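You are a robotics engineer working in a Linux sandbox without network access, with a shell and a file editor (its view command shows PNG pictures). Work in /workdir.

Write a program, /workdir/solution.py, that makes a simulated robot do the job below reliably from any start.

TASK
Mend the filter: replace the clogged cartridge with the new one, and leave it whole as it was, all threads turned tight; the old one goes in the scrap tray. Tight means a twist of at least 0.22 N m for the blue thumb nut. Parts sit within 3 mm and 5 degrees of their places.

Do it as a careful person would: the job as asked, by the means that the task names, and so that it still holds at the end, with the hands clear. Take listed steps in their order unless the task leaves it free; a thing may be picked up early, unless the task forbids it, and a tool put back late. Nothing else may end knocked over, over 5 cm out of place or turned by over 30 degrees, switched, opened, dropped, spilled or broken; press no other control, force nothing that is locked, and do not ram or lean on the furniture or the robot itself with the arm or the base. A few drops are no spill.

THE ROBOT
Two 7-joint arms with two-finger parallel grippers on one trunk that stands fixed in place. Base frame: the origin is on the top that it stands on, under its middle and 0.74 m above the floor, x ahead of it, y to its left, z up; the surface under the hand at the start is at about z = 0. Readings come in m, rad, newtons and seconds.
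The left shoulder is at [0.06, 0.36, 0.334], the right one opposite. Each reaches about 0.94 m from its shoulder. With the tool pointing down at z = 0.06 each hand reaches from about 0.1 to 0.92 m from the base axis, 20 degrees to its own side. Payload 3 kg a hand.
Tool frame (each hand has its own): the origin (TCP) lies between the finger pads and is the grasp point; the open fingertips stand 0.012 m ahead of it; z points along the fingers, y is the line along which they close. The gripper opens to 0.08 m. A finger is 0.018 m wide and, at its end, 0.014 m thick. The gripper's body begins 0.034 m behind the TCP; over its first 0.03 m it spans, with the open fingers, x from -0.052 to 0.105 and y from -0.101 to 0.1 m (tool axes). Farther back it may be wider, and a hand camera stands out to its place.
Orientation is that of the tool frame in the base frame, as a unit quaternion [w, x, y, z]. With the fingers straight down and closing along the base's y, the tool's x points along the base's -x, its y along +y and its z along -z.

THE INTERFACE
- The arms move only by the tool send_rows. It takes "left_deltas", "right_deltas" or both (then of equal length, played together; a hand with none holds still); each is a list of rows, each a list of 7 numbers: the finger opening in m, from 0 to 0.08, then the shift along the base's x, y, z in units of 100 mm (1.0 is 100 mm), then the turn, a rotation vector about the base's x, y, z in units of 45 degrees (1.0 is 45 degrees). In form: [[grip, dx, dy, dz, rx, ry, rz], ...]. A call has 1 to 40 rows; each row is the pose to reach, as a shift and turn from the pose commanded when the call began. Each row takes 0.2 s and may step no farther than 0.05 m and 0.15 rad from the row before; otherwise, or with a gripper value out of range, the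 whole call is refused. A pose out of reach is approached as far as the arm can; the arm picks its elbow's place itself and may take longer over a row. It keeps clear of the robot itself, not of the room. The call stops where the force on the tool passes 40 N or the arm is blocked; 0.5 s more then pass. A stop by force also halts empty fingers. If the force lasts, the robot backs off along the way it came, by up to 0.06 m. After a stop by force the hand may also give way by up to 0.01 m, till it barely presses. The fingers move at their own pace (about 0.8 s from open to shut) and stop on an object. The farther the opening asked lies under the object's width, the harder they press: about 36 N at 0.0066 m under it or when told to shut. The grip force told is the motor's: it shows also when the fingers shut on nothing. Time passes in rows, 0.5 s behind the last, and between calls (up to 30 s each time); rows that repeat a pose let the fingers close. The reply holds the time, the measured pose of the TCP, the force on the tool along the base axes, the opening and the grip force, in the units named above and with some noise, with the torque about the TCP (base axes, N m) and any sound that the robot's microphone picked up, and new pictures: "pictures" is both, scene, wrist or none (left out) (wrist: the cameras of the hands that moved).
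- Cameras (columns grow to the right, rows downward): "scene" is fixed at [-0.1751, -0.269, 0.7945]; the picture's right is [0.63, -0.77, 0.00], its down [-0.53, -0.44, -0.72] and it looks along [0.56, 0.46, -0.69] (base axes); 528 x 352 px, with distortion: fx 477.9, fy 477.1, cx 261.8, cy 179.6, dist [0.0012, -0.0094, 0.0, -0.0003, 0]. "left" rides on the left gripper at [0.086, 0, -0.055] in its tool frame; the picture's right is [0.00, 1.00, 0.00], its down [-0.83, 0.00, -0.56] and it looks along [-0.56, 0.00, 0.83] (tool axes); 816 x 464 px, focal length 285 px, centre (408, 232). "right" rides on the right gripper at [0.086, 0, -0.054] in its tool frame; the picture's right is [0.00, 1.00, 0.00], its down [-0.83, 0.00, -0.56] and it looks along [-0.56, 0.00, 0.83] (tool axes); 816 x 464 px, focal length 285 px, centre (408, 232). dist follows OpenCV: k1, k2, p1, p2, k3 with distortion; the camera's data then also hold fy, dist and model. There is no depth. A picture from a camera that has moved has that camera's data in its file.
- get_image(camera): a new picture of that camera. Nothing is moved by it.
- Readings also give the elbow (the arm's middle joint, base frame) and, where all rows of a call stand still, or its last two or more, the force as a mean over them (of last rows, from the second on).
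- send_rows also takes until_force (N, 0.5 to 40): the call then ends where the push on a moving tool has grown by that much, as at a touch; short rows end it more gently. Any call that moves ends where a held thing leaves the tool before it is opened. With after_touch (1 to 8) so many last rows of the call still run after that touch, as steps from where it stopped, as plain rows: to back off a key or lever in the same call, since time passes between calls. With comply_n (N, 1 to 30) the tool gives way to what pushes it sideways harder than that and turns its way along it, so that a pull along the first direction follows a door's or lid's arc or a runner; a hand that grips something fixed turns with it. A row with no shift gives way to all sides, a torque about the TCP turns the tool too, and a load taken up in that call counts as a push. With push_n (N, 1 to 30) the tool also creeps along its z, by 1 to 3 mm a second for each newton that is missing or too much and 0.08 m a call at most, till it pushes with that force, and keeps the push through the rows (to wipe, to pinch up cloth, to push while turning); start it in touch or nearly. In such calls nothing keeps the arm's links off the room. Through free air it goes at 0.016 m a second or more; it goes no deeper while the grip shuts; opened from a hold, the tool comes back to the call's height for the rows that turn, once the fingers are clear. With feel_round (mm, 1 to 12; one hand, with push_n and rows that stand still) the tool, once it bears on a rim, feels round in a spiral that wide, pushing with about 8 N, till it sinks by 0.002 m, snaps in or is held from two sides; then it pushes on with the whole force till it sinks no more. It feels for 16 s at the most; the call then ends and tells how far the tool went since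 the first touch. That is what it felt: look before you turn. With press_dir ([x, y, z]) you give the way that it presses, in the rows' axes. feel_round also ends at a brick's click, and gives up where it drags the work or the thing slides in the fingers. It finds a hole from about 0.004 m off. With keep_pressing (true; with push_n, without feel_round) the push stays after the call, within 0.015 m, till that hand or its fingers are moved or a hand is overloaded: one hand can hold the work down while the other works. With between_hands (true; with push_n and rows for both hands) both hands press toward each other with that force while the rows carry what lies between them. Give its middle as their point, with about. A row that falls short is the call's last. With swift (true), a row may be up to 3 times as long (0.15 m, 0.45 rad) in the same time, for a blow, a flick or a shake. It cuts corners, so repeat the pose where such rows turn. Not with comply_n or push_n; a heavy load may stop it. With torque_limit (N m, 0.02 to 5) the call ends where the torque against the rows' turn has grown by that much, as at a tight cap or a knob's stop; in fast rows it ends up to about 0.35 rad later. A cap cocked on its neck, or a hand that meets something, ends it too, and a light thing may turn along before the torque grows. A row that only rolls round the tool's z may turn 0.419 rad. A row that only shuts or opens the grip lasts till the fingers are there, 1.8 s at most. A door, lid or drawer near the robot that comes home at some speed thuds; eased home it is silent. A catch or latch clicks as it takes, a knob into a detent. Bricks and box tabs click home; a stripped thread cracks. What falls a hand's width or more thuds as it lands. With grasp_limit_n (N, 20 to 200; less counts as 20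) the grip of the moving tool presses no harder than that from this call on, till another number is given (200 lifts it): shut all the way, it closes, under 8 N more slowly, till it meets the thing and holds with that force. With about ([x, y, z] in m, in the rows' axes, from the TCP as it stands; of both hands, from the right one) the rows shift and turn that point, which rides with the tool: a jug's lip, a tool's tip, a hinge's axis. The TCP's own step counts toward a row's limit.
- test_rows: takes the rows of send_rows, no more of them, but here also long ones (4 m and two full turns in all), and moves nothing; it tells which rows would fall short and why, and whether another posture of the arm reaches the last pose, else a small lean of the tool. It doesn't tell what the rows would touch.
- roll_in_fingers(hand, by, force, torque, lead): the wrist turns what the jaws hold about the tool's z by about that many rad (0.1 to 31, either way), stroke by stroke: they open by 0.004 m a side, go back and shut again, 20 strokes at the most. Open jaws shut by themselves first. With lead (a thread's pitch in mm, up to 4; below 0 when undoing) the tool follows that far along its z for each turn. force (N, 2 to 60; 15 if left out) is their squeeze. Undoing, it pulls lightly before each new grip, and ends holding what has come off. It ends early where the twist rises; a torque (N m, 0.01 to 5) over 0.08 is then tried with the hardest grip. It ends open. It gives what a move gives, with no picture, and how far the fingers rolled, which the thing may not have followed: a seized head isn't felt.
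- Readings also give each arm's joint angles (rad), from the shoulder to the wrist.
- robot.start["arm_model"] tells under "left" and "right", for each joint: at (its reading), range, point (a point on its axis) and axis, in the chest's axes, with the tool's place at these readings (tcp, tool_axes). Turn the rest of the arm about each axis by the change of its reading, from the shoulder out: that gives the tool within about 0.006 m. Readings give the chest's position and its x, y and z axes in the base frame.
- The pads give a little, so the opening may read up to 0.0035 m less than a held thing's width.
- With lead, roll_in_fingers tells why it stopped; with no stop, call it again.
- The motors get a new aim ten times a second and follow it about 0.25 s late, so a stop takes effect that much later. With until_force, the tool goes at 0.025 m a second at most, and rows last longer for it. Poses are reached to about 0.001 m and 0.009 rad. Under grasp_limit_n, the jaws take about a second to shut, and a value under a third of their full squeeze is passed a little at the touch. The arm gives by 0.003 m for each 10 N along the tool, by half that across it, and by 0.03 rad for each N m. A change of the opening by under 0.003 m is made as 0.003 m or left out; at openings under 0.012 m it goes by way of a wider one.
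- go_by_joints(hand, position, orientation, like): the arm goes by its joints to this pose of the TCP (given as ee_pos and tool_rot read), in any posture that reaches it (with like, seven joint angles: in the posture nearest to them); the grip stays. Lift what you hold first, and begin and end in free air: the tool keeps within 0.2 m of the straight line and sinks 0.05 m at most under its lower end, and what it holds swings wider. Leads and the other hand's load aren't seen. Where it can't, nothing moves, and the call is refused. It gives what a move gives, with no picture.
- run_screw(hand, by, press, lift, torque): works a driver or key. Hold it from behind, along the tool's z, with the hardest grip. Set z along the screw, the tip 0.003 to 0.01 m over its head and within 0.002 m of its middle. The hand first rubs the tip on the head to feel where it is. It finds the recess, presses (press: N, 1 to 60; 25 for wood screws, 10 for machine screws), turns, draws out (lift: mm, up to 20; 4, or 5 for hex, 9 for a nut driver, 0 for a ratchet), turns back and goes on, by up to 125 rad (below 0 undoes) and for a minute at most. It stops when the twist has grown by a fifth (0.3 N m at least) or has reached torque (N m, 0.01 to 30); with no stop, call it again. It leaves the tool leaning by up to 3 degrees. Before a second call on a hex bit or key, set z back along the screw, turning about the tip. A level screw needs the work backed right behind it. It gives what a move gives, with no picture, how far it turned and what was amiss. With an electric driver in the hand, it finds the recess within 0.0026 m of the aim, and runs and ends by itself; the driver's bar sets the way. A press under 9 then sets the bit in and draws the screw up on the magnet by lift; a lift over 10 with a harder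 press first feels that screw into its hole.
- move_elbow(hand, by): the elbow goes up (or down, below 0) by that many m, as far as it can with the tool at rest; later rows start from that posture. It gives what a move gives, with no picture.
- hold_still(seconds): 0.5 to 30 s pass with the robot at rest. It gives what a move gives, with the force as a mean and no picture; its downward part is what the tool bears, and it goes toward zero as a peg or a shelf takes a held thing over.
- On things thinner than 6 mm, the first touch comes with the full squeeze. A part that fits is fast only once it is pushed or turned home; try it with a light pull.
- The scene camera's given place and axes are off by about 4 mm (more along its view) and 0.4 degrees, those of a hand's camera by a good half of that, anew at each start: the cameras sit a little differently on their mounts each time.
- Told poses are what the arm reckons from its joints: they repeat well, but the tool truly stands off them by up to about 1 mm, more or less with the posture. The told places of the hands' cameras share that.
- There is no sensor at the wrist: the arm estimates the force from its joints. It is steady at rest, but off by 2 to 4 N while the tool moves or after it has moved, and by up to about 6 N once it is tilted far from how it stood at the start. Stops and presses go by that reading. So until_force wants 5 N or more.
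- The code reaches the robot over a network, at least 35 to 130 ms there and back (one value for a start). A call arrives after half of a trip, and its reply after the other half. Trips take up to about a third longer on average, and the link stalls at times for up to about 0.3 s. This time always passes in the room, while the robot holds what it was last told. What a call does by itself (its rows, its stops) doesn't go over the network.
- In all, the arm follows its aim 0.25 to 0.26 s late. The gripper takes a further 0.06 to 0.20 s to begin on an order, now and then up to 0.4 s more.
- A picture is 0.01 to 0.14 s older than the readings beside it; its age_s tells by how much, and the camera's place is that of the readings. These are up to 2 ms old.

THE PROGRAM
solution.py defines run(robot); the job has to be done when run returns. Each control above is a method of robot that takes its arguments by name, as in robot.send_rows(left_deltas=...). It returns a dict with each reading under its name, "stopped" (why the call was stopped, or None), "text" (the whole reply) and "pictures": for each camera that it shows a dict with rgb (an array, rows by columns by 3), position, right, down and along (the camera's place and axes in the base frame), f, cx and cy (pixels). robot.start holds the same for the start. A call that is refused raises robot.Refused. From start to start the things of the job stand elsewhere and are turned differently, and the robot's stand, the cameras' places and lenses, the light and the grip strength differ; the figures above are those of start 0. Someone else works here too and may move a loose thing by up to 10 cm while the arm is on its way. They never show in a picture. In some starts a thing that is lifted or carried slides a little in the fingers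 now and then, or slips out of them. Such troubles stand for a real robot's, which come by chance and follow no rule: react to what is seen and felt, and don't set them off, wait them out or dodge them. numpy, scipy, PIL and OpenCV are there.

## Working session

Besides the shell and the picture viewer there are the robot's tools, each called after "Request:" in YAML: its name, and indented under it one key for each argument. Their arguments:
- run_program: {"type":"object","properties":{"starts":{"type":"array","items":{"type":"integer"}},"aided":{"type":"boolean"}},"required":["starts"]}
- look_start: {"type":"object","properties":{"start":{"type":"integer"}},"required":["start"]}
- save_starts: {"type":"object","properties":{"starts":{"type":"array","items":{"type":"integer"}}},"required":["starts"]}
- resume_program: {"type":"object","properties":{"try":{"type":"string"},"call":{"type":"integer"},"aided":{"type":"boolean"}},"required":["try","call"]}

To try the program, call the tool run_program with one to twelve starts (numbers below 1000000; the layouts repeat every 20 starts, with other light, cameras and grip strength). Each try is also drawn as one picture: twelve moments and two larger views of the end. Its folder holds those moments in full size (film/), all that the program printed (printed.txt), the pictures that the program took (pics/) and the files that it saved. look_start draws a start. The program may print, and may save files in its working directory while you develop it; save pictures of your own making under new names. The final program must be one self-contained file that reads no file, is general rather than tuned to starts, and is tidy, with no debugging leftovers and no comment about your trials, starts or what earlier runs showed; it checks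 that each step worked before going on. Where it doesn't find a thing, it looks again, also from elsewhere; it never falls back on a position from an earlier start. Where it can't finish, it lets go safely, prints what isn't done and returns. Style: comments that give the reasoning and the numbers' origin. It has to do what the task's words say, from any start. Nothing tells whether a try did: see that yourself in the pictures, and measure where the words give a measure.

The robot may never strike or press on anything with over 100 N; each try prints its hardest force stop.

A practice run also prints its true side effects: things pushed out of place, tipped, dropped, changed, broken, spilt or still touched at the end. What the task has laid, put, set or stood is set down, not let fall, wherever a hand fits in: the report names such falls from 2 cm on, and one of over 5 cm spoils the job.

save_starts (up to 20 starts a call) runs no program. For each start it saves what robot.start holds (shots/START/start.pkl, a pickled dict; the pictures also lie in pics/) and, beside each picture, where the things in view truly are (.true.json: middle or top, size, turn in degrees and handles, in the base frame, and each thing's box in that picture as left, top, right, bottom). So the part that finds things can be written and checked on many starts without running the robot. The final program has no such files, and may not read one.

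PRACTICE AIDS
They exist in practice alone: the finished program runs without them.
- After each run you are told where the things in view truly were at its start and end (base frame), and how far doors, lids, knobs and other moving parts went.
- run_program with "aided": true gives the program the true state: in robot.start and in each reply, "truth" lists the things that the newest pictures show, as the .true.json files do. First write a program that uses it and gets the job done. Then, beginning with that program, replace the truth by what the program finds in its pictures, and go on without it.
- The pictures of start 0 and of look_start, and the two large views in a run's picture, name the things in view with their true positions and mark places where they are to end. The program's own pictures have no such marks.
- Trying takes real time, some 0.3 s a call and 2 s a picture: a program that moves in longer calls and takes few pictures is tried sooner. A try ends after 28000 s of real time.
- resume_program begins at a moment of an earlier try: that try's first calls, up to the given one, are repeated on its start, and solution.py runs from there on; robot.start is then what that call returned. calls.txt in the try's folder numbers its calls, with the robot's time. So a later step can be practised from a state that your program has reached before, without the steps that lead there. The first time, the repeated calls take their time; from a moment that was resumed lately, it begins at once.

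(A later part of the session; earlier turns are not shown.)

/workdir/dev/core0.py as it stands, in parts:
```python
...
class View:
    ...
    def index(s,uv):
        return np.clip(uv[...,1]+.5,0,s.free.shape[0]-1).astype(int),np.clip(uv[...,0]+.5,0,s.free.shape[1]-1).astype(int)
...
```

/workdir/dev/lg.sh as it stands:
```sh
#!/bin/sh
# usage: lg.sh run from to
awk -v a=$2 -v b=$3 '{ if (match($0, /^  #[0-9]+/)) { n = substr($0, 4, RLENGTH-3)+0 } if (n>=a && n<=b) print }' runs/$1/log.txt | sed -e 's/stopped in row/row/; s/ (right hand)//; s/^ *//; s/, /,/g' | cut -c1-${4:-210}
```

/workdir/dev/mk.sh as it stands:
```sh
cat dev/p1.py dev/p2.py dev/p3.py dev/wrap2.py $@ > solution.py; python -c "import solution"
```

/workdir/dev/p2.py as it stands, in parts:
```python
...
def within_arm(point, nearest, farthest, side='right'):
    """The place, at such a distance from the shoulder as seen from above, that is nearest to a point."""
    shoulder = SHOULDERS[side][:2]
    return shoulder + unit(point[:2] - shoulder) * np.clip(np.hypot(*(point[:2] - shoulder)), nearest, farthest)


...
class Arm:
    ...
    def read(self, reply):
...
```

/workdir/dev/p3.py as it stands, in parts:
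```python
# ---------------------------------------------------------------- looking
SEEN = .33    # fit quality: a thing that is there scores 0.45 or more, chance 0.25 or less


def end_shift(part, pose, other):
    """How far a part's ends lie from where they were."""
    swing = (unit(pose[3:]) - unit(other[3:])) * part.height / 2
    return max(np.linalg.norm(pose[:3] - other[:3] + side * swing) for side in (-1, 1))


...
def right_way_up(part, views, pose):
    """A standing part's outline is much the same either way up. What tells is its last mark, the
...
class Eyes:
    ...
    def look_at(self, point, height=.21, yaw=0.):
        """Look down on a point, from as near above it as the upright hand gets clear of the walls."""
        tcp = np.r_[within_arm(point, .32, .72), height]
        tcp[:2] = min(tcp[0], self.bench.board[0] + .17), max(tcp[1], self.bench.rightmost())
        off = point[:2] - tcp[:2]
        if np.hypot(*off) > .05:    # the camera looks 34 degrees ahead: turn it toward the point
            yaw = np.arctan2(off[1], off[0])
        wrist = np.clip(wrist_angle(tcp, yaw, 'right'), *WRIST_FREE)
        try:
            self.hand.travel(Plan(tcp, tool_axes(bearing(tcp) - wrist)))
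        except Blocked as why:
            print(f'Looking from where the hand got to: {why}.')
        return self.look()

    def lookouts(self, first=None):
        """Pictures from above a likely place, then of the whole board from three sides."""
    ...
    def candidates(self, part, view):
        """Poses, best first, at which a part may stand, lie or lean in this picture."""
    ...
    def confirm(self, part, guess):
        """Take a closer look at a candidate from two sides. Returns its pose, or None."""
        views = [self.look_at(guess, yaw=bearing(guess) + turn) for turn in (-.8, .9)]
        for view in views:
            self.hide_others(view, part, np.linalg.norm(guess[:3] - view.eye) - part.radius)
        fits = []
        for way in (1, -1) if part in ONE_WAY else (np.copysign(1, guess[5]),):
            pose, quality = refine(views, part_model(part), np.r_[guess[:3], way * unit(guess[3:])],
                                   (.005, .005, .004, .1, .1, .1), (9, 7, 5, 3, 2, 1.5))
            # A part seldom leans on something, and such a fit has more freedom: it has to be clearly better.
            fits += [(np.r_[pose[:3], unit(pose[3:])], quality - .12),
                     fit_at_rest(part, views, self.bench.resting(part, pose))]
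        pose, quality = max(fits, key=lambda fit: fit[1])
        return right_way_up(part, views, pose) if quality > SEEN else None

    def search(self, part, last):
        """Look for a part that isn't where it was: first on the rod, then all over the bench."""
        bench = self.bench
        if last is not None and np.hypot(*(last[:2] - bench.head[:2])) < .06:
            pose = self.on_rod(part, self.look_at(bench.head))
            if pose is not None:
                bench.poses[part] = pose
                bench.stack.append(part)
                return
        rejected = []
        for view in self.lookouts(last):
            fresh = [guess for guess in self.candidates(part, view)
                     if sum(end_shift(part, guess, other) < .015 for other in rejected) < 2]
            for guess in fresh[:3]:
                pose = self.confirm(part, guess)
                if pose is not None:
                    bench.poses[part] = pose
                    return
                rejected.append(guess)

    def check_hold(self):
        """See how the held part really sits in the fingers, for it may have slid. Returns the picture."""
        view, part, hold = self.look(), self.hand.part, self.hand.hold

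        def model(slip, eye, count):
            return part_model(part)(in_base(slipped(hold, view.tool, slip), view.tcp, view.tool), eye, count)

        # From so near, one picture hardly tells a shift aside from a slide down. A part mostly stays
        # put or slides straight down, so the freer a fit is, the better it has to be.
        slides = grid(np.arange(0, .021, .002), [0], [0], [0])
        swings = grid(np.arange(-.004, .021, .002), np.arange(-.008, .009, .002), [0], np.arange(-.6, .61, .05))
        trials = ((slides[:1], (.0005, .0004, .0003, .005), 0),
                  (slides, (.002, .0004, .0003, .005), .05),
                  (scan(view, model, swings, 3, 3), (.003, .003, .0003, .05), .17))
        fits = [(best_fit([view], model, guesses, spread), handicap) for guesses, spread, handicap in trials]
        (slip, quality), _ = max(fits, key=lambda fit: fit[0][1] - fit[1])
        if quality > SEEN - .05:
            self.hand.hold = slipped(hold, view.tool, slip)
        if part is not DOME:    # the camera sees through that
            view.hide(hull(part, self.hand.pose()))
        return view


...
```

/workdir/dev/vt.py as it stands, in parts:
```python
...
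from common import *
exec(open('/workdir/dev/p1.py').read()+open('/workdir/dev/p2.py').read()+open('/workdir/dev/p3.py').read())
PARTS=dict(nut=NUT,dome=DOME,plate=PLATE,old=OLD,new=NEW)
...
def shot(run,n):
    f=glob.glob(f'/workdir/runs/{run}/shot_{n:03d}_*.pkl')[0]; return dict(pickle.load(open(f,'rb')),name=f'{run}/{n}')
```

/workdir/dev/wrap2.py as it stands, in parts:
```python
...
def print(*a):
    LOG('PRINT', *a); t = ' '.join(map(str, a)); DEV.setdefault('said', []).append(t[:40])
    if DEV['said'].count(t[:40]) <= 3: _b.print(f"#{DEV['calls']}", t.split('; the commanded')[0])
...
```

View /workdir/dev/o.png

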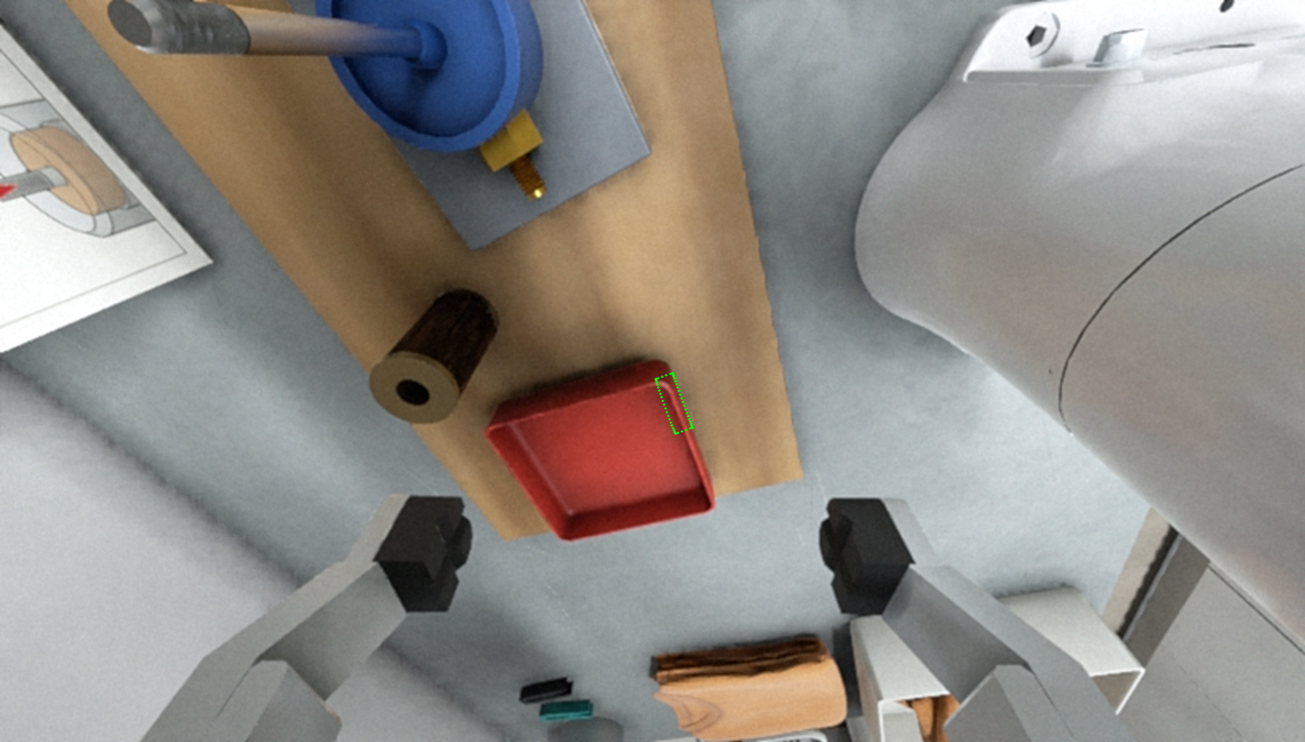

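```bash
cd /workdir && grep -n "#1\(0[0-9]\|1[0-6]\) t\|PRINT" runs/037_start60/log.txt | sed -n 4,22p | cut -c1-420; sh dev/lg.sh 037_start60 64 100 200 | grep "fit confirm\|fit_at_rest<conf"
```

```text
151:  #101 t=447/461 r go<travel<look_at<pick p=[333.6, 305.9, 209.6] F=[-0.8, -0.8, 2.4] Tz=0.17 w=0.08 q4=1.44 q7=1.68 q3=0.1 ey=-0.13
154:  #103 t=449/463 r go<travel<pick<bring_within_grip p=[370.0, 325.0, 203.8] F=[-1.2, -2.6, 1.3] Tz=0.15 w=0.08 q4=1.32 q7=1.44 q3=0.4 ey=-0.15
155:  #104 t=450/463 r jaws<pick<bring_within_grip<scrap p=[369.6, 325.1, 203.8] F=[-1.2, -3.5, 1.5] Tz=-0.01 w=0.063 q4=1.33 q7=1.43 q3=0.4 ey=-0.15
156:  #105 t=456/466 r go<lower<pick<bring_within_grip p=[369.4, 325.1, 69.2] F=[0.5, -2.3, 2.2] Tz=0.14 w=0.063 q4=1.28 q7=1.34 q3=0.4 ey=-0.12
159:  #107 t=459/468 r go<lower<pick<bring_within_grip p=[369.7, 325.1, 28.8] F=[0.8, -1.3, 3.9] Tz=0.29 w=0.063 q4=1.23 q7=1.31 q3=0.4 ey=-0.12
162:  #109 t=460/471 r jaws<grip<pick<bring_within_grip p=[369.6, 325.2, 29.1] F=[0.4, -1.4, 4.2] Tz=0.23 w=0.0397 q4=1.23 q7=1.31 q3=0.4 ey=-0.12
163:  #110 t=461/473 r go<rise<pick<bring_within_grip p=[369.2, 325.0, 38.6] F=[-0.9, -3.0, 1.1] Tz=-0.11 w=0.0397 q4=1.24 q7=1.32 q3=0.4 ey=-0.12 || old=[0.348, 0.341, 0.039] tilt 90 yaw -127.0
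164:  #111 t=464/475 r go<rise<rise_clear<pick p=[369.5, 325.4, 208.8] F=[-0.9, -3.1, 0.4] Tz=-0.07 w=0.0397 q4=1.32 q7=1.45 q3=0.4 ey=-0.15 || old=[0.349, 0.341, 0.209] tilt 90 yaw -127.0
165:  #112 t=465/477 r go<rise<rise_clear<travel p=[369.4, 325.2, 254.1] F=[-2.4, -3.2, -1.0] Tz=-0.05 w=0.0397 q4=1.30 q7=1.49 q3=0.4 ey=-0.15 || old=[0.349, 0.341, 0.254] tilt 90 yaw -127.0
166:  #113 t=466/479 r tuck_elbow<travel<set_down<bring_within_grip p=[369.5, 325.4, 253.6] F=[-0.8, -4.0, -0.6] Tz=-0.04 w=0.0397 q4=1.28 q7=1.40 q3=0.1 ey=-0.14 right hand out of reach, approached as far as the arm can: row 1
167:  #114 t=468/481 r go<travel<set_down<bring_within_grip p=[332.6, 196.6, 253.7] F=[0.5, 0.5, -0.6] Tz=0.11 w=0.0397 q4=1.89 q7=1.76 q3=-0.1 ey=-0.20 || old=[0.317, 0.209, 0.237] tilt 129 yaw -138.0
168:  #115 t=474/487 r go<travel<set_down<bring_within_grip p=[332.7, 196.8, 253.8] F=[0.1, -2.1, -0.2] Tz=0.08 w=0.0397 q4=1.89 q7=-0.86 q3=0.2 ey=-0.21 || old=[0.341, 0.179, 0.237] tilt 129 yaw 17.0
169:PRINT Setback: the arm fell short.
170:  #116 t=476/490 r go<travel<set_down<take_stock p=[369.8, 326.4, 253.6] F=[-2.6, -3.0, 0.8] Tz=-0.05 w=0.0397 q4=1.47 q7=-1.77 q3=0.6 ey=-0.18 || old=[0.369, 0.327, 0.228] tilt 180 yaw 31.0
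197:PRINT Looking from where the hand got to: the arm fell short.
246:PRINT Looking from where the hand got to: the arm fell short.
281:PRINT The pressure plate cannot be gripped.
284:PRINT Not done: fitting the pressure plate, fitting the dome, fitting the thumb nut
fit confirm<search<find_missing q=0.75 x=[224.7,76.2,17.7] [-0.107,-0.078,0.976] d=[-0.5,-0.1,-0.7]
fit fit_at_rest<confirm<search q=0.72 x=[224.2,75.7,17.7] [-0.0,-0.0,1.0] d=[-0.5,-0.5,0.7]
fit confirm<search<find_missing q=0.59 x=[224.2,75.8,22.7] [0.092,0.088,-0.977] d=[-1.0,-0.5,4.4]
fit fit_at_rest<confirm<search q=0.45 x=[225.6,76.5,18.4] [0.0,0.0,-1.0] d=[1.3,0.7,1.4]
fit confirm<search<find_missing q=0.65 x=[369.0,51.0,54.1] [-0.005,0.005,-1.0] d=[-0.6,0.8,-0.2]
fit fit_at_rest<confirm<search q=0.62 x=[369.1,50.7,55.2] [0.0,0.0,-1.0] d=[0.1,-0.3,-2.3]
fit confirm<search<find_missing q=0.57 x=[369.0,51.0,57.8] [0.006,-0.005,1.0] d=[-0.7,0.8,3.5]
fit fit_at_rest<confirm<search q=0.58 x=[369.1,50.8,57.7] [0.0,-0.0,1.0] d=[0.2,-0.2,0.2]
```

```bash
cd /workdir && wc -l runs/037_start60/calls.txt; grep -n "^\s*\(275\|276\|277\)\b" runs/037_start60/calls.txt | cut -c1-600; grep -h -B1 "PRINT Setback: the arm fell short\|PRINT Looking from" runs/0[23]*/log.txt | grep "#" | grep -v "out of reach" | cut -c1-250
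```

```text
352 runs/037_start60/calls.txt
275:275 468.5 s send_rows
276:276 473.7 s send_rows
277:277 476.3 s send_rows
  #115 t=474/487 r go<travel<set_down<bring_within_grip p=[332.7, 196.8, 253.8] F=[0.1, -2.1, -0.2] Tz=0.08 w=0.0397 q4=1.89 q7=-0.86 q3=0.2 ey=-0.21 || old=[0.341, 0.179, 0.237] tilt 129 yaw 17.0
```

```bash
cd /workdir && python - <<'E'
s=open('dev/p3.py').read()
s=s.replace('''SEEN = .33    # fit quality: a thing that is there scores 0.45 or more, chance 0.25 or less
''','''SEEN = .33    # fit quality: a thing that is there mostly scores over 0.5, chance under 0.25
SURE = .45    # a flat part on its edge, though, can score up to this on any two straight lines
''')
s=s.replace('''        tcp = np.r_[within_arm(point, .32, .72), height]
''','''        tcp = np.r_[within_arm(within_arm(point, .32, .72), .25, np.inf, 'left'), height]
''')
s=s.replace('''        """Look down on a point, from as near above it as the upright hand gets clear of the walls."""''','''        """Look down on a point, from as near above it as the upright hand gets clear of walls and arms."""''')
s=s.replace('''from two sides. Returns its pose, or None."""''','''from two sides. Returns its pose and the fit's quality."""''')
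s=s.replace('''        return right_way_up(part, views, pose) if quality > SEEN else None
''','''        return right_way_up(part, views, pose), quality
''')
old=s[s.index("        rejected = []\n"):s.index("    def check_hold(self):")]
new='''        tried, best = [], SEEN
        for view in self.lookouts(last):
            fresh = [guess for guess in self.candidates(part, view)
                     if sum(end_shift(part, guess, other) < .015 for other in tried) < 2]
            for guess in fresh[:3]:
                tried.append(guess)
                pose, quality = self.confirm(part, guess)
                if quality > best:    # a doubtful find stands only if no better one turns up
                    bench.poses[part], best = pose, quality
                if best > SURE:
                    return

'''
s=s.replace(old,new)
open('dev/p3.py','w').write(s)
E
grep -h "fit_at_rest<confirm\|fit confirm<" runs/02[12]_*/log.txt runs/03*/log.txt | awk '{split($3,a,"="); q=a[2]; if ($2 ~ /^confirm/) q-=.12; printf "%.2f\n", q}' | awk '{b=int($1*20)/20; h[b]++} END{for(k in h) print k, h[k]}' | sort -n
```

```text
-0.05 30
0 111
0.05 102
0.1 127
0.15 77
0.2 50
0.25 29
0.3 14
0.35 10
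0.4 23
0.45 27
0.5 23
0.55 25
0.6 36
0.65 24
0.7 26
0.75 18
0.8 4
0.85 9
0.9 3
```

```bash
cd /workdir/dev && cat > t26.py <<'E'
from vt import *
import re
rows=[]
for lf in sorted(glob.glob('/workdir/runs/02[0-2]_*/log.txt')+glob.glob('/workdir/runs/03*/log.txt')):
    log=open(lf).read().split('\n'); run=lf.split('/')[-2]; cur=[]; sh=None
    for l in log+['#']:
        m=re.match(r'\s+fit (confirm|fit_at_rest<confirm)<.*q=(\S+) x=(\[.*?\]) (\[.*?\])',l)
        if m: cur.append((float(m.group(2))-.12*(m.group(1)=='confirm'),np.array(eval(m.group(3)))/1000,eval(m.group(4))))
        elif l.strip().startswith('#'):
            if cur:
                q,x,a=max(cur,key=lambda c:c[0])
                if .3<q<.52:
                    s=shot(run,sh); T=s['truth']
                    near=[(k,round(np.linalg.norm(np.array(t['centre'])-x)*1000),t['tilt']) for k,t in T.items() if k in PARTS and np.linalg.norm(np.array(t['centre'])-x)<.015]
                    rows.append((round(q,2),run,sh,list(s['job']['missing'])[0],near,x.round(3).tolist(),np.round(a,1).tolist()))
                cur=[]
            m=re.search(r'shot (\d+)',l)
            if m: sh=int(m.group(1))
for r in sorted(rows): print(*r)
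E
python t26.py
```

```text
0.32 021_start67 65 dome [] [0.277, 0.209, 0.038] [0.0, 1.0, 0.0]
0.32 021_start67 120 dome [] [0.574, -0.051, 0.029] [-0.0, 1.0, 0.0]
0.32 021_start67 153 dome [] [0.277, 0.209, 0.038] [0.0, 1.0, 0.0]
0.32 021_start67 242 dome [] [0.277, 0.209, 0.038] [0.0, 1.0, 0.0]
0.33 021_start67 87 dome [] [0.387, 0.169, 0.042] [1.0, -0.0, 0.0]
0.33 021_start67 175 dome [] [0.387, 0.169, 0.042] [1.0, 0.0, -0.0]
0.33 021_start67 264 dome [] [0.387, 0.169, 0.042] [1.0, -0.0, 0.0]
0.33 037_start60 22 pressure plate [] [0.26, 0.454, 0.031] [1.0, 0.0, 0.2]
0.35 021_start63 41 clogged cartridge [] [0.271, 0.44, 0.029] [1.0, -0.1, 0.0]
0.36 037_start60 24 pressure plate [] [0.26, 0.417, 0.031] [1.0, 0.0, 0.2]
0.38 021_start61 61 dome [('dome', 1, 88)] [0.512, -0.06, 0.036] [-0.2, -1.0, 0.0]
0.39 036_start73 19 clogged cartridge [('old', 1, 100)] [0.399, 0.109, 0.057] [-0.2, 1.0, 0.2]
0.44 021_start76 63 clogged cartridge [('old', 1, 90)] [0.24, 0.171, 0.028] [-0.1, 1.0, -0.0]
0.45 021_start69 51 clogged cartridge [('old', 1, 90)] [0.323, 0.197, 0.029] [-1.0, 0.0, 0.0]
0.45 032_start69 34 clogged cartridge [('old', 1, 90)] [0.293, 0.195, 0.028] [-1.0, -0.0, -0.0]
0.48 034_start69 34 clogged cartridge [('old', 1, 90)] [0.293, 0.195, 0.028] [1.0, -0.0, 0.0]
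0.5 021_start79 24 dome [('dome', 2, 90)] [0.31, 0.117, 0.037] [-1.0, 0.0, -0.0]
0.51 021_start60 37 clogged cartridge [('old', 1, 90)] [0.371, 0.35, 0.029] [0.2, -1.0, -0.0]
0.51 021_start67 197 clogged cartridge [('old', 2, 90)] [0.525, 0.065, 0.019] [0.1, 1.0, -0.0]
```

```bash
cd /workdir && python - <<'E'
s=open('dev/p3.py').read()
s=s.replace("SURE = .45    # a flat part on its edge, though, can score up to this on any two straight lines","SURE = .45    # among the many poses that a search tries, though, chance can come near this")
open('dev/p3.py','w').write(s)
E
awk 'length>120' dev/p?.py; sh dev/mk.sh dev/x_drop.py
```

```text
(no output)
```

Request:
run_program:
  starts: [80,81,82,83,84,85,86,87,88,89]
  aided: true

```text
start 80: the program ran to its end; ended at 585 s after 334 calls; force stops 0; side effects: none; picture: runs/038_start80/film.png
truly, at the start (base frame, m): filter head middle [0.294, 0.206, 0.092], turned -81.0 degrees; new cartridge middle [0.319, -0.058, 0.048], turned 34.0 degrees; pressure plate middle [0.294, 0.206, 0.143], turned -81.0 degrees; filter dome middle [0.294, 0.206, 0.108], turned -81.0 degrees; blue thumb nut middle [0.294, 0.206, 0.164], turned -81.0 degrees; clogged cartridge middle [0.294, 0.206, 0.098], turned -81.0 degrees; scrap tray top [0.321, 0.455, 0.013], turned 90.0 degrees; scrap tray middle [0.321, 0.455, 0.024], turned -90.0 degrees; filter leaflet middle [0.59, 0.04, 0.133], turned -90.0 degrees; filter board middle [0.321, 0.23, 0.005], turned -90.0 degrees
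truly, at the end (base frame, m): filter head middle [0.294, 0.207, 0.092], turned -81.0 degrees; new cartridge middle [0.295, 0.206, 0.098], turned 34.0 degrees; pressure plate middle [0.294, 0.206, 0.143], turned -48.0 degrees; filter dome middle [0.295, 0.207, 0.107], turned -81.0 degrees; blue thumb nut middle [0.294, 0.207, 0.164], turned -123.0 degrees; clogged cartridge middle [0.323, 0.432, 0.052], turned -140.0 degrees; scrap tray top [0.321, 0.455, 0.013], turned 90.0 degrees; filter board middle [0.321, 0.23, 0.005], turned -90.0 degrees; scrap tray middle [0.321, 0.455, 0.024], turned -90.0 degrees; folded orange t-shirt middle [0.301, 0.89, 0.031], turned -89.0 degrees; folded orange t-shirt middle [0.311, 0.894, 0.01], turned -91.0 degrees; black peg middle [0.557, 0.84, 0.008], turned -82.0 degrees; teal peg middle [0.557, 0.905, 0.008], turned -96.0 degrees; filter leaflet middle [0.59, 0.04, 0.133], turned -90.0 degrees
#75 DROP thumb nut from [0.22, 0.07, 0.2] -> [0.225, 0.074, 0.017] tilt 0
#75 Setback: x.
#151 Looking from where the hand got to: the arm fell short.
#180 Setback: the pressure plate is no longer where it was.
#218 DROP pressure plate from [0.29, 0.21, 0.19] -> [0.294, 0.206, 0.143] tilt 0
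#218 Setback: x.
#325 The thumb nut is tight, at about 0.65 N m.
#334 The filter is mended, and the clogged cartridge is in the tray.
t=584 real=724 calls=334

start 81: the program ran to its end; ended at 1160 s after 633 calls; force stops 0; side effects: none; picture: runs/038_start81/film.png
truly, at the start (base frame, m): filter head middle [0.399, 0.076, 0.092], turned -120.0 degrees; new cartridge middle [0.354, -0.197, 0.048], turned -169.0 degrees; pressure plate middle [0.399, 0.076, 0.143], turned -120.0 degrees; filter dome middle [0.399, 0.076, 0.108], turned -120.0 degrees; blue thumb nut middle [0.399, 0.076, 0.164], turned -120.0 degrees; clogged cartridge middle [0.399, 0.076, 0.098], turned -120.0 degrees; scrap tray top [0.357, 0.28, 0.013], turned 92.0 degrees; filter leaflet middle [0.64, -0.159, 0.133], turned -88.0 degrees; scrap tray middle [0.357, 0.28, 0.024], turned -88.0 degrees; filter board middle [0.366, 0.055, 0.005], turned -88.0 degrees
truly, at the end (base frame, m): filter head middle [0.399, 0.076, 0.092], turned -120.0 degrees; new cartridge middle [0.4, 0.077, 0.098], turned -169.0 degrees; pressure plate middle [0.4, 0.076, 0.143], turned -108.0 degrees; filter dome middle [0.4, 0.077, 0.107], turned 58.0 degrees; blue thumb nut middle [0.399, 0.076, 0.164], turned -147.0 degrees; clogged cartridge middle [0.359, 0.281, 0.052], turned -132.0 degrees; scrap tray top [0.357, 0.28, 0.013], turned 92.0 degrees; scrap tray middle [0.357, 0.28, 0.024], turned -88.0 degrees; folded orange t-shirt middle [0.351, 0.74, 0.031], turned -89.0 degrees; folded orange t-shirt middle [0.361, 0.744, 0.01], turned -91.0 degrees; filter board middle [0.366, 0.055, 0.005], turned -88.0 degrees; black peg middle [0.607, 0.69, 0.008], turned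 -82.0 degrees; teal peg middle [0.607, 0.755, 0.008], turned -96.0 degrees; peg tin middle [0.606, 0.85, 0.028], turned 90.0 degrees
#96 DROP dome from [0.41, -0.09, 0.21] -> [0.461, -0.05, 0.038] tilt 90
#96 Setback: x.
#194 DROP pressure plate from [0.4, 0.08, 0.2] -> [0.399, 0.076, 0.143] tilt 0
#194 Setback: x.
#251 DROP dome from [0.41, -0.15, 0.27] -> [0.524, 0.069, 0.033] tilt 85
#251 Setback: x.
#623 The thumb nut is tight, at about 0.68 N m.
#633 The filter is mended, and the clogged cartridge is in the tray.
t=1160 real=1279 calls=633

start 82: the program ran to its end; ended at 550 s after 317 calls; force stops 0; side effects: none; picture: runs/038_start82/film.png
truly, at the start (base frame, m): filter head middle [0.333, -0.076, 0.092], turned -103.0 degrees; new cartridge middle [0.354, -0.244, 0.048], turned -145.0 degrees; pressure plate middle [0.333, -0.076, 0.143], turned -103.0 degrees; filter dome middle [0.333, -0.076, 0.108], turned -103.0 degrees; blue thumb nut middle [0.333, -0.076, 0.164], turned -103.0 degrees; clogged cartridge middle [0.333, -0.076, 0.098], turned -103.0 degrees; scrap tray top [0.356, 0.221, 0.013], turned 93.0 degrees; filter leaflet middle [0.638, -0.308, 0.133], turned -90.0 degrees; scrap tray middle [0.356, 0.221, 0.024], turned -87.0 degrees; filter board middle [0.367, -0.004, 0.005], turned -87.0 degrees
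truly, at the end (base frame, m): filter head middle [0.334, -0.076, 0.092], turned -103.0 degrees; new cartridge middle [0.334, -0.076, 0.098], turned -145.0 degrees; pressure plate middle [0.333, -0.076, 0.143], turned -111.0 degrees; filter dome middle [0.333, -0.077, 0.107], turned -100.0 degrees; blue thumb nut middle [0.334, -0.076, 0.164], turned -126.0 degrees; clogged cartridge middle [0.354, 0.218, 0.052], turned -102.0 degrees; scrap tray middle [0.356, 0.22, 0.024], turned -87.0 degrees; folded orange t-shirt middle [0.351, 0.64, 0.031], turned -89.0 degrees; folded orange t-shirt middle [0.361, 0.644, 0.01], turned -91.0 degrees; filter board middle [0.367, -0.004, 0.005], turned -87.0 degrees; peg tin middle [0.606, 0.75, 0.028], turned 90.0 degrees; teal peg middle [0.607, 0.655, 0.008], turned -96.0 degrees; black peg middle [0.607, 0.59, 0.008], turned -82.0 degrees
#96 DROP dome from [0.33, 0.08, 0.2] -> [0.327, 0.077, 0.058] tilt 0
#96 Setback: x.
#195 DROP pressure plate from [0.33, -0.08, 0.19] -> [0.333, -0.076, 0.143] tilt 0
#195 Setback: x.
#228 DROP dome from [0.33, -0.08, 0.24] -> [0.333, -0.076, 0.108] tilt 0
#228 Setback: x.
#308 The thumb nut is tight, at about 0.64 N m.
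#317 The filter is mended, and the clogged cartridge is in the tray.
t=550 real=692 calls=317

start 83: the program ran to its end; ended at 879 s after 501 calls; force stops 0; side effects: none; picture: runs/038_start83/film.png
truly, at the start (base frame, m): filter head middle [0.406, 0.194, 0.092], turned -79.0 degrees; new cartridge middle [0.413, -0.06, 0.048], turned -137.0 degrees; pressure plate middle [0.406, 0.194, 0.143], turned -79.0 degrees; filter dome middle [0.406, 0.194, 0.108], turned -79.0 degrees; blue thumb nut middle [0.406, 0.194, 0.164], turned -79.0 degrees; clogged cartridge middle [0.406, 0.194, 0.098], turned -79.0 degrees; scrap tray top [0.368, 0.396, 0.013], turned 87.0 degrees; filter leaflet middle [0.634, -0.134, 0.133], turned -94.0 degrees; filter board middle [0.358, 0.171, 0.005], turned -93.0 degrees; scrap tray middle [0.368, 0.396, 0.024], turned -93.0 degrees
truly, at the end (base frame, m): filter head middle [0.406, 0.194, 0.092], turned -79.0 degrees; new cartridge middle [0.407, 0.194, 0.098], turned 88.0 degrees; pressure plate middle [0.406, 0.194, 0.143], turned 134.0 degrees; filter dome middle [0.407, 0.194, 0.107], turned -73.0 degrees; blue thumb nut middle [0.406, 0.194, 0.164], turned -89.0 degrees; clogged cartridge middle [0.388, 0.417, 0.052], turned 162.0 degrees; scrap tray top [0.368, 0.396, 0.013], turned 87.0 degrees; scrap tray middle [0.368, 0.396, 0.024], turned -93.0 degrees; filter board middle [0.358, 0.171, 0.005], turned -93.0 degrees; folded orange t-shirt middle [0.351, 0.84, 0.031], turned -89.0 degrees; folded orange t-shirt middle [0.361, 0.844, 0.01], turned -91.0 degrees; black peg middle [0.607, 0.79, 0.008], turned -82.0 degrees; orange t-shirt middle [0.104, 0.884, 0.036], its own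 corners (two of the hem, then the upper outer ends) [[0.025, 0.88, 0.005], [0.097, 0.888, 0.005], [0.153, 0.786, 0.005], [0.049, 0.961, 0.005]], the middle of its top edge [0.188, 0.861, 0.009], 20% lying open; teal peg middle [0.607, 0.855, 0.008], turned -96.0 degrees; white wash basket middle [0.101, 0.875, 0.04], turned -90.0 degrees
#70 Setback: the fingers are empty.
#118 Setback: the fingers are empty.
#186 DROP new cartridge from [0.41, 0.13, 0.27] -> [0.507, 0.056, 0.026] tilt 81
#186 Setback: x.
#253 DROP new cartridge from [0.41, -0.05, 0.21] -> [0.43, -0.011, 0.03] tilt 90
#253 Setback: x.
#326 Setback: the new cartridge is no longer where it was.
#492 The thumb nut is tight, at about 0.66 N m.
#501 The filter is mended, and the clogged cartridge is in the tray.
t=879 real=1035 calls=501

start 84: the program ran to its end; ended at 3201 s after 2161 calls; force stops 0; side effects: wf clogged is still touched; wf clogged was dropped, not set down; picture: runs/038_start84/film.png
truly, at the start (base frame, m): filter head middle [0.306, 0.067, 0.092], turned -76.0 degrees; new cartridge middle [0.355, -0.173, 0.048], turned 36.0 degrees; pressure plate middle [0.306, 0.067, 0.143], turned -76.0 degrees; filter dome middle [0.306, 0.067, 0.108], turned -76.0 degrees; blue thumb nut middle [0.306, 0.067, 0.164], turned -76.0 degrees; clogged cartridge middle [0.306, 0.067, 0.098], turned -76.0 degrees; scrap tray top [0.356, 0.271, 0.013], turned 90.0 degrees; scrap tray middle [0.356, 0.271, 0.024], turned -90.0 degrees; filter leaflet middle [0.63, -0.227, 0.133], turned -87.0 degrees; filter board middle [0.356, 0.046, 0.005], turned -90.0 degrees
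truly, at the end (base frame, m): filter head middle [0.305, 0.066, 0.092], turned -76.0 degrees; new cartridge middle [0.355, -0.173, 0.048], turned 36.0 degrees; pressure plate middle [0.259, -0.072, 0.015], turned -31.0 degrees; filter dome middle [0.428, 0.119, 0.058], turned -91.0 degrees; blue thumb nut middle [0.439, -0.037, 0.017], turned -83.0 degrees; clogged cartridge middle [0.166, 0.155, 0.02], turned 100.0 degrees; scrap tray top [0.356, 0.273, 0.013], turned 90.0 degrees; filter board middle [0.356, 0.046, 0.005], turned -90.0 degrees; scrap tray middle [0.356, 0.273, 0.024], turned -90.0 degrees; folded orange t-shirt middle [0.351, 0.74, 0.031], turned -89.0 degrees; folded orange t-shirt middle [0.361, 0.744, 0.01], turned -91.0 degrees; black peg middle [0.607, 0.69, 0.008], turned -82.0 degrees; white wash basket middle [0.101, 0.775, 0.04], turned -90.0 degrees; teal peg middle [0.607, 0.755, 0.008], turned -96.0 degrees; peg tin middle [0.606, 0.85, 0.028], turned 90.0 degrees
#140 DROP clogged cartridge from [0.36, 0.27, 0.25] -> [0.303, 0.18, 0.029] tilt 90
#140 Setback: x.
#171 Setback: the arm fell short.
#172 Looking from where the hand got to: the arm fell short.
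#174 Looking from where the hand got to: the arm fell short.
#176 Looking from where the hand got to: the arm fell short.
#199 Setback: the filter is not to be seen.
#227 Setback: the filter is not to be seen.
#255 Setback: the filter is not to be seen.
#2161 The right hand could not get clear: the arm fell short.
#2161 Not done: fitting the new cartridge, fitting the pressure plate, fitting the dome, fitting the thumb nut, scrapping the clogged cartridge
t=3201 real=5928 calls=2161

start 85: the program ran to its end; ended at 656 s after 380 calls; force stops 0; side effects: none; picture: runs/038_start85/film.png
truly, at the start (base frame, m): filter head middle [0.373, 0.018, 0.092], turned -142.0 degrees; new cartridge middle [0.436, -0.274, 0.048], turned 25.0 degrees; pressure plate middle [0.373, 0.018, 0.143], turned -142.0 degrees; filter dome middle [0.373, 0.018, 0.108], turned -142.0 degrees; blue thumb nut middle [0.373, 0.018, 0.164], turned -142.0 degrees; clogged cartridge middle [0.373, 0.018, 0.098], turned -142.0 degrees; scrap tray top [0.371, 0.201, 0.013], turned 89.0 degrees; scrap tray middle [0.371, 0.201, 0.024], turned -91.0 degrees; filter board middle [0.365, -0.024, 0.005], turned -91.0 degrees; filter leaflet middle [0.634, -0.276, 0.133], turned -92.0 degrees
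truly, at the end (base frame, m): filter head middle [0.374, 0.019, 0.092], turned -142.0 degrees; new cartridge middle [0.375, 0.018, 0.098], turned 26.0 degrees; pressure plate middle [0.374, 0.018, 0.143], turned -156.0 degrees; filter dome middle [0.375, 0.018, 0.107], turned 175.0 degrees; blue thumb nut middle [0.374, 0.019, 0.164], turned 143.0 degrees; clogged cartridge middle [0.369, 0.199, 0.052], turned -144.0 degrees; scrap tray top [0.371, 0.201, 0.013], turned 89.0 degrees; scrap tray middle [0.371, 0.201, 0.024], turned -91.0 degrees; folded orange t-shirt middle [0.351, 0.64, 0.031], turned -89.0 degrees; folded orange t-shirt middle [0.361, 0.644, 0.01], turned -91.0 degrees; filter board middle [0.366, -0.024, 0.005], turned -91.0 degrees; peg tin middle [0.606, 0.75, 0.028], turned 90.0 degrees; teal peg middle [0.607, 0.655, 0.008], turned -96.0 degrees; black peg middle [0.607, 0.59, 0.008], turned -82.0 degrees
#77 Setback: the fingers are empty.
#215 Setback: the fingers are empty.
#371 The thumb nut is tight, at about 0.67 N m.
#380 The filter is mended, and the clogged cartridge is in the tray.
t=656 real=847 calls=380

start 86: the program ran to its end; ended at 734 s after 467 calls; force stops 0; side effects: none; picture: runs/038_start86/film.png
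truly, at the start (base frame, m): filter head middle [0.392, 0.002, 0.092], turned -84.0 degrees; new cartridge middle [0.404, -0.266, 0.048], turned -70.0 degrees; pressure plate middle [0.392, 0.002, 0.143], turned -84.0 degrees; filter dome middle [0.392, 0.002, 0.108], turned -84.0 degrees; blue thumb nut middle [0.392, 0.002, 0.164], turned -84.0 degrees; clogged cartridge middle [0.392, 0.002, 0.098], turned -84.0 degrees; scrap tray top [0.35, 0.213, 0.013], turned 92.0 degrees; filter leaflet middle [0.624, -0.251, 0.133], turned -90.0 degrees; scrap tray middle [0.35, 0.213, 0.024], turned -88.0 degrees; filter board middle [0.359, -0.011, 0.005], turned -88.0 degrees
truly, at the end (base frame, m): filter head middle [0.388, -0.001, 0.092], turned -85.0 degrees; new cartridge middle [0.387, -0.001, 0.098], turned -59.0 degrees; pressure plate middle [0.387, -0.001, 0.143], turned -84.0 degrees; filter dome middle [0.387, -0.001, 0.107], turned -80.0 degrees; blue thumb nut middle [0.388, -0.001, 0.164], turned -86.0 degrees; clogged cartridge middle [0.348, 0.212, 0.052], turned -82.0 degrees; scrap tray top [0.35, 0.214, 0.013], turned 92.0 degrees; scrap tray middle [0.35, 0.214, 0.024], turned -88.0 degrees; folded orange t-shirt middle [0.351, 0.64, 0.031], turned -89.0 degrees; folded orange t-shirt middle [0.361, 0.644, 0.01], turned -91.0 degrees; filter board middle [0.359, -0.01, 0.005], turned -88.0 degrees; peg tin middle [0.606, 0.75, 0.028], turned 90.0 degrees; white wash basket middle [0.101, 0.675, 0.04], turned -90.0 degrees; teal peg middle [0.607, 0.655, 0.008], turned -96.0 degrees; black peg middle [0.607, 0.59, 0.008], turned -82.0 degrees
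#151 Setback: the new cartridge is no longer where it was.
#233 DROP dome from [0.4, -0.15, 0.26] -> [0.403, -0.154, 0.058] tilt 0
#233 Setback: x.
#265 DROP dome from [0.39, 0.0, 0.18] -> [0.392, 0.002, 0.11] tilt 1
#265 Setback: x.
#279 The dome sits 3.4 mm too high, so it comes off again.
#285 Setback: the dome is no longer where it was.
#296 The dome sits 3.5 mm too high, so it comes off again.
#374 DROP thumb nut from [0.39, 0.0, 0.17] -> [0.392, 0.002, 0.171] tilt 0
#374 Setback: regripped.
#458 The thumb nut is tight, at about 0.66 N m.
#467 The filter is mended, and the clogged cartridge is in the tray.
t=734 real=938 calls=467

start 87: the program ran to its end; ended at 1108 s after 872 calls; force stops 0; side effects: wf clogged was dropped, not set down; picture: runs/038_start87/film.png
truly, at the start (base frame, m): filter head middle [0.344, 0.009, 0.092], turned -41.0 degrees; new cartridge middle [0.347, -0.294, 0.048], turned 115.0 degrees; pressure plate middle [0.344, 0.009, 0.143], turned -41.0 degrees; filter dome middle [0.344, 0.009, 0.108], turned -41.0 degrees; blue thumb nut middle [0.344, 0.009, 0.164], turned -41.0 degrees; clogged cartridge middle [0.344, 0.009, 0.098], turned -41.0 degrees; scrap tray top [0.371, 0.205, 0.013], turned 90.0 degrees; scrap tray middle [0.371, 0.205, 0.024], turned -90.0 degrees; filter leaflet middle [0.645, -0.205, 0.133], turned -89.0 degrees; filter board middle [0.371, -0.02, 0.005], turned -90.0 degrees
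truly, at the end (base frame, m): filter head middle [0.344, 0.009, 0.092], turned -42.0 degrees; new cartridge middle [0.344, 0.009, 0.098], turned 114.0 degrees; pressure plate middle [0.344, 0.009, 0.143], turned -42.0 degrees; filter dome middle [0.343, 0.009, 0.113], turned -43.0 degrees; blue thumb nut middle [0.275, -0.079, 0.017], turned -52.0 degrees; clogged cartridge middle [0.37, 0.204, 0.052], turned -46.0 degrees; scrap tray top [0.37, 0.206, 0.013], turned 90.0 degrees; folded orange t-shirt middle [0.351, 0.64, 0.031], turned -89.0 degrees; filter board middle [0.371, -0.02, 0.005], turned -90.0 degrees; folded orange t-shirt middle [0.361, 0.644, 0.01], turned -91.0 degrees; scrap tray middle [0.37, 0.206, 0.024], turned -90.0 degrees; peg tin middle [0.606, 0.75, 0.028], turned 90.0 degrees; teal peg middle [0.607, 0.655, 0.008], turned -96.0 degrees; black peg middle [0.607, 0.59, 0.008], turned -82.0 degrees; filter leaflet middle [0.645, -0.205, 0.133], turned -89.0 degrees
#136 DROP clogged cartridge from [0.37, 0.2, 0.27] -> [0.335, 0.212, 0.048] tilt 64
#136 Setback: x.
#221 DROP pressure plate from [0.34, 0.01, 0.2] -> [0.344, 0.009, 0.143] tilt 0
#221 Setback: x.
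#253 DROP dome from [0.35, 0.01, 0.18] -> [0.343, 0.009, 0.113] tilt 2
#253 Setback: x.
#267 The dome sits 6.3 mm too high, so it comes off again.
#273 Setback: the dome is no longer where it was.
#284 The dome sits 6.2 mm too high, so it comes off again.
#290 Setback: the dome is no longer where it was.
#301 The dome sits 6.1 mm too high, so it comes off again.
#307 Setback: the dome is no longer where it was.
#318 The dome sits 6.6 mm too high, so it comes off again.
#335 The dome sits 6.3 mm too high, so it comes off again.
#352 The dome sits 6.3 mm too high, so it comes off again.
#386 The dome sits 6.4 mm too high, so it comes off again.
#403 The dome sits 6.4 mm too high, so it comes off again.
#437 The dome sits 6.4 mm too high, so it comes off again.
#455 The dome sits 6.1 mm too high, so it comes off again.
#472 The dome sits 6.0 mm too high, so it comes off again.
#489 The dome sits 6.2 mm too high, so it comes off again.
#523 The dome sits 6.5 mm too high, so it comes off again.
#540 The dome sits 6.6 mm too high, so it comes off again.
#592 The dome sits 6.7 mm too high, so it comes off again.
#684 The thumb nut is tight, at about 0.68 N m.
#687 The thumb nut sits 5.9 mm too high, so it comes off again.
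#778 The dome sits 6.6 mm too high, so it comes off again.
#795 The dome sits 6.1 mm too high, so it comes off again.
#812 The dome sits 6.5 mm too high, so it comes off again.
#829 The dome sits 6.5 mm too high, so it comes off again.
#872 Not done: fitting the dome, fitting the thumb nut
t=1108 real=1172 calls=872

start 88: the program ran to its end; ended at 631 s after 376 calls; force stops 0; side effects: none; picture: runs/038_start88/film.png
truly, at the start (base frame, m): filter head middle [0.374, 0.021, 0.092], turned -96.0 degrees; new cartridge middle [0.36, -0.195, 0.048], turned 18.0 degrees; pressure plate middle [0.374, 0.021, 0.143], turned -96.0 degrees; filter dome middle [0.374, 0.021, 0.108], turned -96.0 degrees; blue thumb nut middle [0.374, 0.021, 0.164], turned -96.0 degrees; clogged cartridge middle [0.374, 0.021, 0.098], turned -96.0 degrees; scrap tray top [0.353, 0.275, 0.013], turned 93.0 degrees; filter leaflet middle [0.636, -0.18, 0.133], turned -90.0 degrees; scrap tray middle [0.353, 0.275, 0.024], turned -87.0 degrees; filter board middle [0.366, 0.051, 0.005], turned -87.0 degrees
truly, at the end (base frame, m): filter head middle [0.374, 0.022, 0.092], turned -96.0 degrees; new cartridge middle [0.375, 0.021, 0.098], turned 17.0 degrees; pressure plate middle [0.375, 0.022, 0.143], turned 111.0 degrees; filter dome middle [0.374, 0.022, 0.107], turned -94.0 degrees; blue thumb nut middle [0.374, 0.022, 0.164], turned -98.0 degrees; clogged cartridge middle [0.356, 0.276, 0.052], turned -109.0 degrees; scrap tray top [0.353, 0.275, 0.013], turned 93.0 degrees; scrap tray middle [0.353, 0.275, 0.024], turned -87.0 degrees; folded orange t-shirt middle [0.351, 0.74, 0.031], turned -89.0 degrees; folded orange t-shirt middle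 [0.361, 0.744, 0.01], turned -91.0 degrees; filter board middle [0.366, 0.051, 0.005], turned -87.0 degrees; black peg middle [0.607, 0.69, 0.008], turned -82.0 degrees; teal peg middle [0.607, 0.755, 0.008], turned -96.0 degrees; peg tin middle [0.606, 0.85, 0.028], turned 90.0 degrees
#73 DROP thumb nut from [0.27, 0.08, 0.2] -> [0.277, 0.077, 0.017] tilt 0
#73 Setback: x.
#103 DROP dome from [0.29, -0.12, 0.16] -> [0.29, -0.122, 0.058] tilt 0
#103 Setback: x.
#191 Setback: the pressure plate is no longer where it was.
#245 DROP dome from [0.29, -0.12, 0.28] -> [0.295, -0.116, 0.058] tilt 0
#245 Setback: x.
#367 The thumb nut is tight, at about 0.66 N m.
#376 The filter is mended, and the clogged cartridge is in the tray.
t=631 real=807 calls=376

start 89: the program ran to its end; ended at 558 s after 320 calls; force stops 0; side effects: none; picture: runs/038_start89/film.png
truly, at the start (base frame, m): filter head middle [0.32, 0.072, 0.092], turned -78.0 degrees; new cartridge middle [0.39, -0.228, 0.048], turned -117.0 degrees; pressure plate middle [0.32, 0.072, 0.143], turned -78.0 degrees; filter dome middle [0.32, 0.072, 0.108], turned -78.0 degrees; blue thumb nut middle [0.32, 0.072, 0.164], turned -78.0 degrees; clogged cartridge middle [0.32, 0.072, 0.098], turned -78.0 degrees; scrap tray top [0.362, 0.285, 0.013], turned 93.0 degrees; filter leaflet middle [0.636, -0.18, 0.133], turned -90.0 degrees; scrap tray middle [0.362, 0.285, 0.024], turned -87.0 degrees; filter board middle [0.373, 0.06, 0.005], turned -87.0 degrees
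truly, at the end (base frame, m): filter head middle [0.319, 0.072, 0.092], turned -79.0 degrees; new cartridge middle [0.318, 0.072, 0.098], turned -117.0 degrees; pressure plate middle [0.319, 0.072, 0.143], turned 167.0 degrees; filter dome middle [0.318, 0.073, 0.107], turned -77.0 degrees; blue thumb nut middle [0.319, 0.072, 0.164], turned -127.0 degrees; clogged cartridge middle [0.364, 0.284, 0.052], turned -106.0 degrees; scrap tray top [0.362, 0.285, 0.013], turned 93.0 degrees; scrap tray middle [0.362, 0.285, 0.024], turned -87.0 degrees; folded orange t-shirt middle [0.351, 0.74, 0.031], turned -89.0 degrees; folded orange t-shirt middle [0.361, 0.744, 0.01], turned -91.0 degrees; filter board middle [0.373, 0.06, 0.005], turned -87.0 degrees; black peg middle [0.607, 0.69, 0.008], turned -82.0 degrees; teal peg middle [0.607, 0.755, 0.008], turned -96.0 degrees; peg tin middle [0.606, 0.85, 0.028], turned 90.0 degrees
#73 DROP thumb nut from [0.39, -0.02, 0.2] -> [0.383, -0.013, 0.017] tilt 0
#73 Setback: x.
#123 DROP pressure plate from [0.43, -0.08, 0.11] -> [0.431, -0.078, 0.015] tilt 0
#123 Setback: x.
#181 DROP new cartridge from [0.32, 0.07, 0.26] -> [0.319, 0.072, 0.098] tilt 0
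#181 Setback: x.
#311 The thumb nut is tight, at about 0.96 N m.
#320 The filter is mended, and the clogged cartridge is in the tray.
t=558 real=704 calls=320
```

```bash
cd /workdir; grep -n "#1\(6[0-9]\|7[0-9]\) t\|PRINT" runs/038_start84/log.txt | sed -n 1,22p | cut -c1-460
```

```text
188:PRINT DROP clogged cartridge
189:PRINT Setback: x.
223:  #160 t=277/357 r _send2<go<travel<look_at p=[359.9, 270.4, 259.8] F=[-0.7, -1.4, -3.1] Tz=-0.18 w=0.0797 q4=1.51 q7=1.21 q3=0.3 ey=-0.16
226:  #162 t=281/360 r _send2<go<travel<drag p=[286.6, 170.6, 202.8] F=[0.9, -0.7, -1.5] Tz=-0.07 w=0.0797 q4=1.90 q7=-0.38 q3=0.5 ey=-0.20
227:  #163 t=283/361 r _send2<jaws<drag<bring_within_grip p=[286.9, 170.6, 202.8] F=[0.8, -0.7, -1.5] Tz=-0.07 w=0.0049 q4=1.90 q7=-0.38 q3=0.5 ey=-0.20
228:  #164 t=290/366 r _send2<drag<bring_within_grip<scrap p=[286.4, 171.1, 63.2] F=[1.7, 0.3, -1.4] Tz=-0.02 w=0.0049 q4=1.90 q7=-0.26 q3=0.4 ey=-0.16 stopped in row 30 (right hand): the force on the tool changed by as much as was asked
229:  #165 t=292/370 r _send2<drag<bring_within_grip<scrap p=[261.3, 167.2, 63.0] F=[1.7, 0.4, 8.2] Tz=-0.04 w=0.0046 q4=1.95 q7=-0.22 q3=0.5 ey=-0.16 || old=[0.278, 0.176, 0.029] tilt 90 yaw 102.0
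230:  #166 t=294/375 r _send2<drag<bring_within_grip<scrap p=[234.4, 161.2, 63.1] F=[2.2, 0.5, 5.3] Tz=-0.04 w=0.0046 q4=2.01 q7=-0.18 q3=0.5 ey=-0.16 || old=[0.251, 0.17, 0.029] tilt 90 yaw 101.0
231:  #167 t=296/378 r _send2<drag<bring_within_grip<scrap p=[206.9, 156.0, 63.4] F=[0.7, -0.2, 5.2] Tz=-0.03 w=0.0049 q4=2.06 q7=-0.13 q3=0.5 ey=-0.16 || old=[0.226, 0.165, 0.03] tilt 81 yaw 93.0
232:  #168 t=297/382 r _send2<drag<bring_within_grip<scrap p=[179.6, 149.4, 59.2] F=[0.8, 0.3, 5.9] Tz=-0.2 w=0.0051 q4=2.10 q7=-0.08 q3=0.5 ey=-0.16 || old=[0.199, 0.159, 0.026] tilt 81 yaw 92.0
233:  #169 t=300/386 r _send2<drag<bring_within_grip<scrap p=[161.6, 146.1, 57.6] F=[2.2, -0.8, 5.6] Tz=-0.12 w=0.0051 q4=2.10 q7=0.05 q3=0.7 ey=-0.17 right hand out of reach, approached as far as the arm can: row 5 (row 5: the arm would meet the robot's body; short by 0.001 m and 0.0 rad) || old=[0.181, 0.156, 0.024] tilt 83 yaw 95.0
234:  #170 t=302/388 r _send2<drag<bring_within_grip<scrap p=[144.1, 142.5, 53.6] F=[0.5, 0.9, 7.2] Tz=-0.13 w=0.0049 q4=2.09 q7=0.26 q3=1.0 ey=-0.18 right hand out of reach, approached as far as the arm can: row 5 (row 5: the arm would meet the robot's body; short by 0.002 m and 0.0 rad) the right wrist leant on something, up to 5 N || old=[0.166, 0.155, 0.02] tilt 90 yaw 100.0
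235:  #171 t=302/389 r _send2<go<rise<rise_clear p=[144.1, 142.5, 53.6] F=[0.5, 0.8, 7.3] Tz=-0.15 w=0.0049 q4=2.09 q7=0.26 q3=1.0 ey=-0.18 right hand out of reach, approached as far as the arm can: row 1 (row 1: the arm would meet the other arm; short by 0.019 m and 0.0 rad)
236:PRINT Setback: the arm fell short.
237:  #172 t=303/390 r _send2<go<rise<rise_clear p=[144.1, 142.5, 53.6] F=[0.6, 0.8, 7.3] Tz=-0.16 w=0.0049 q4=2.09 q7=0.26 q3=1.0 ey=-0.18 right hand out of reach, approached as far as the arm can: row 1 (row 1: the arm would meet the other arm; short by 0.019 m and 0.0 rad)
238:PRINT Looking from where the hand got to: the arm fell short.
242:  #174 t=306/395 r _send2<go<rise<rise_clear p=[144.1, 142.5, 53.6] F=[0.6, 0.8, 7.3] Tz=-0.15 w=0.0049 q4=2.09 q7=0.26 q3=1.0 ey=-0.18 right hand out of reach, approached as far as the arm can: row 1 (row 1: the arm would meet the other arm; short by 0.019 m and 0.0 rad)
243:PRINT Looking from where the hand got to: the arm fell short.
247:  #176 t=309/400 r _send2<go<rise<rise_clear p=[144.1, 142.5, 53.6] F=[0.5, 0.8, 7.5] Tz=-0.16 w=0.0049 q4=2.09 q7=0.26 q3=1.0 ey=-0.18 right hand out of reach, approached as far as the arm can: row 1 (row 1: the arm would meet the other arm; short by 0.019 m and 0.0 rad)
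248:PRINT Looking from where the hand got to: the arm fell short.
252:  #178 t=312/405 r _send2<go<rise<rise_clear p=[144.1, 142.5, 53.6] F=[0.5, 0.9, 7.2] Tz=-0.14 w=0.0049 q4=2.09 q7=0.26 q3=1.0 ey=-0.18 right hand out of reach, approached as far as the arm can: row 1 (row 1: the arm would meet the other arm; short by 0.019 m and 0.0 rad)
253:PRINT Looking from where the hand got to: the arm fell short.
```

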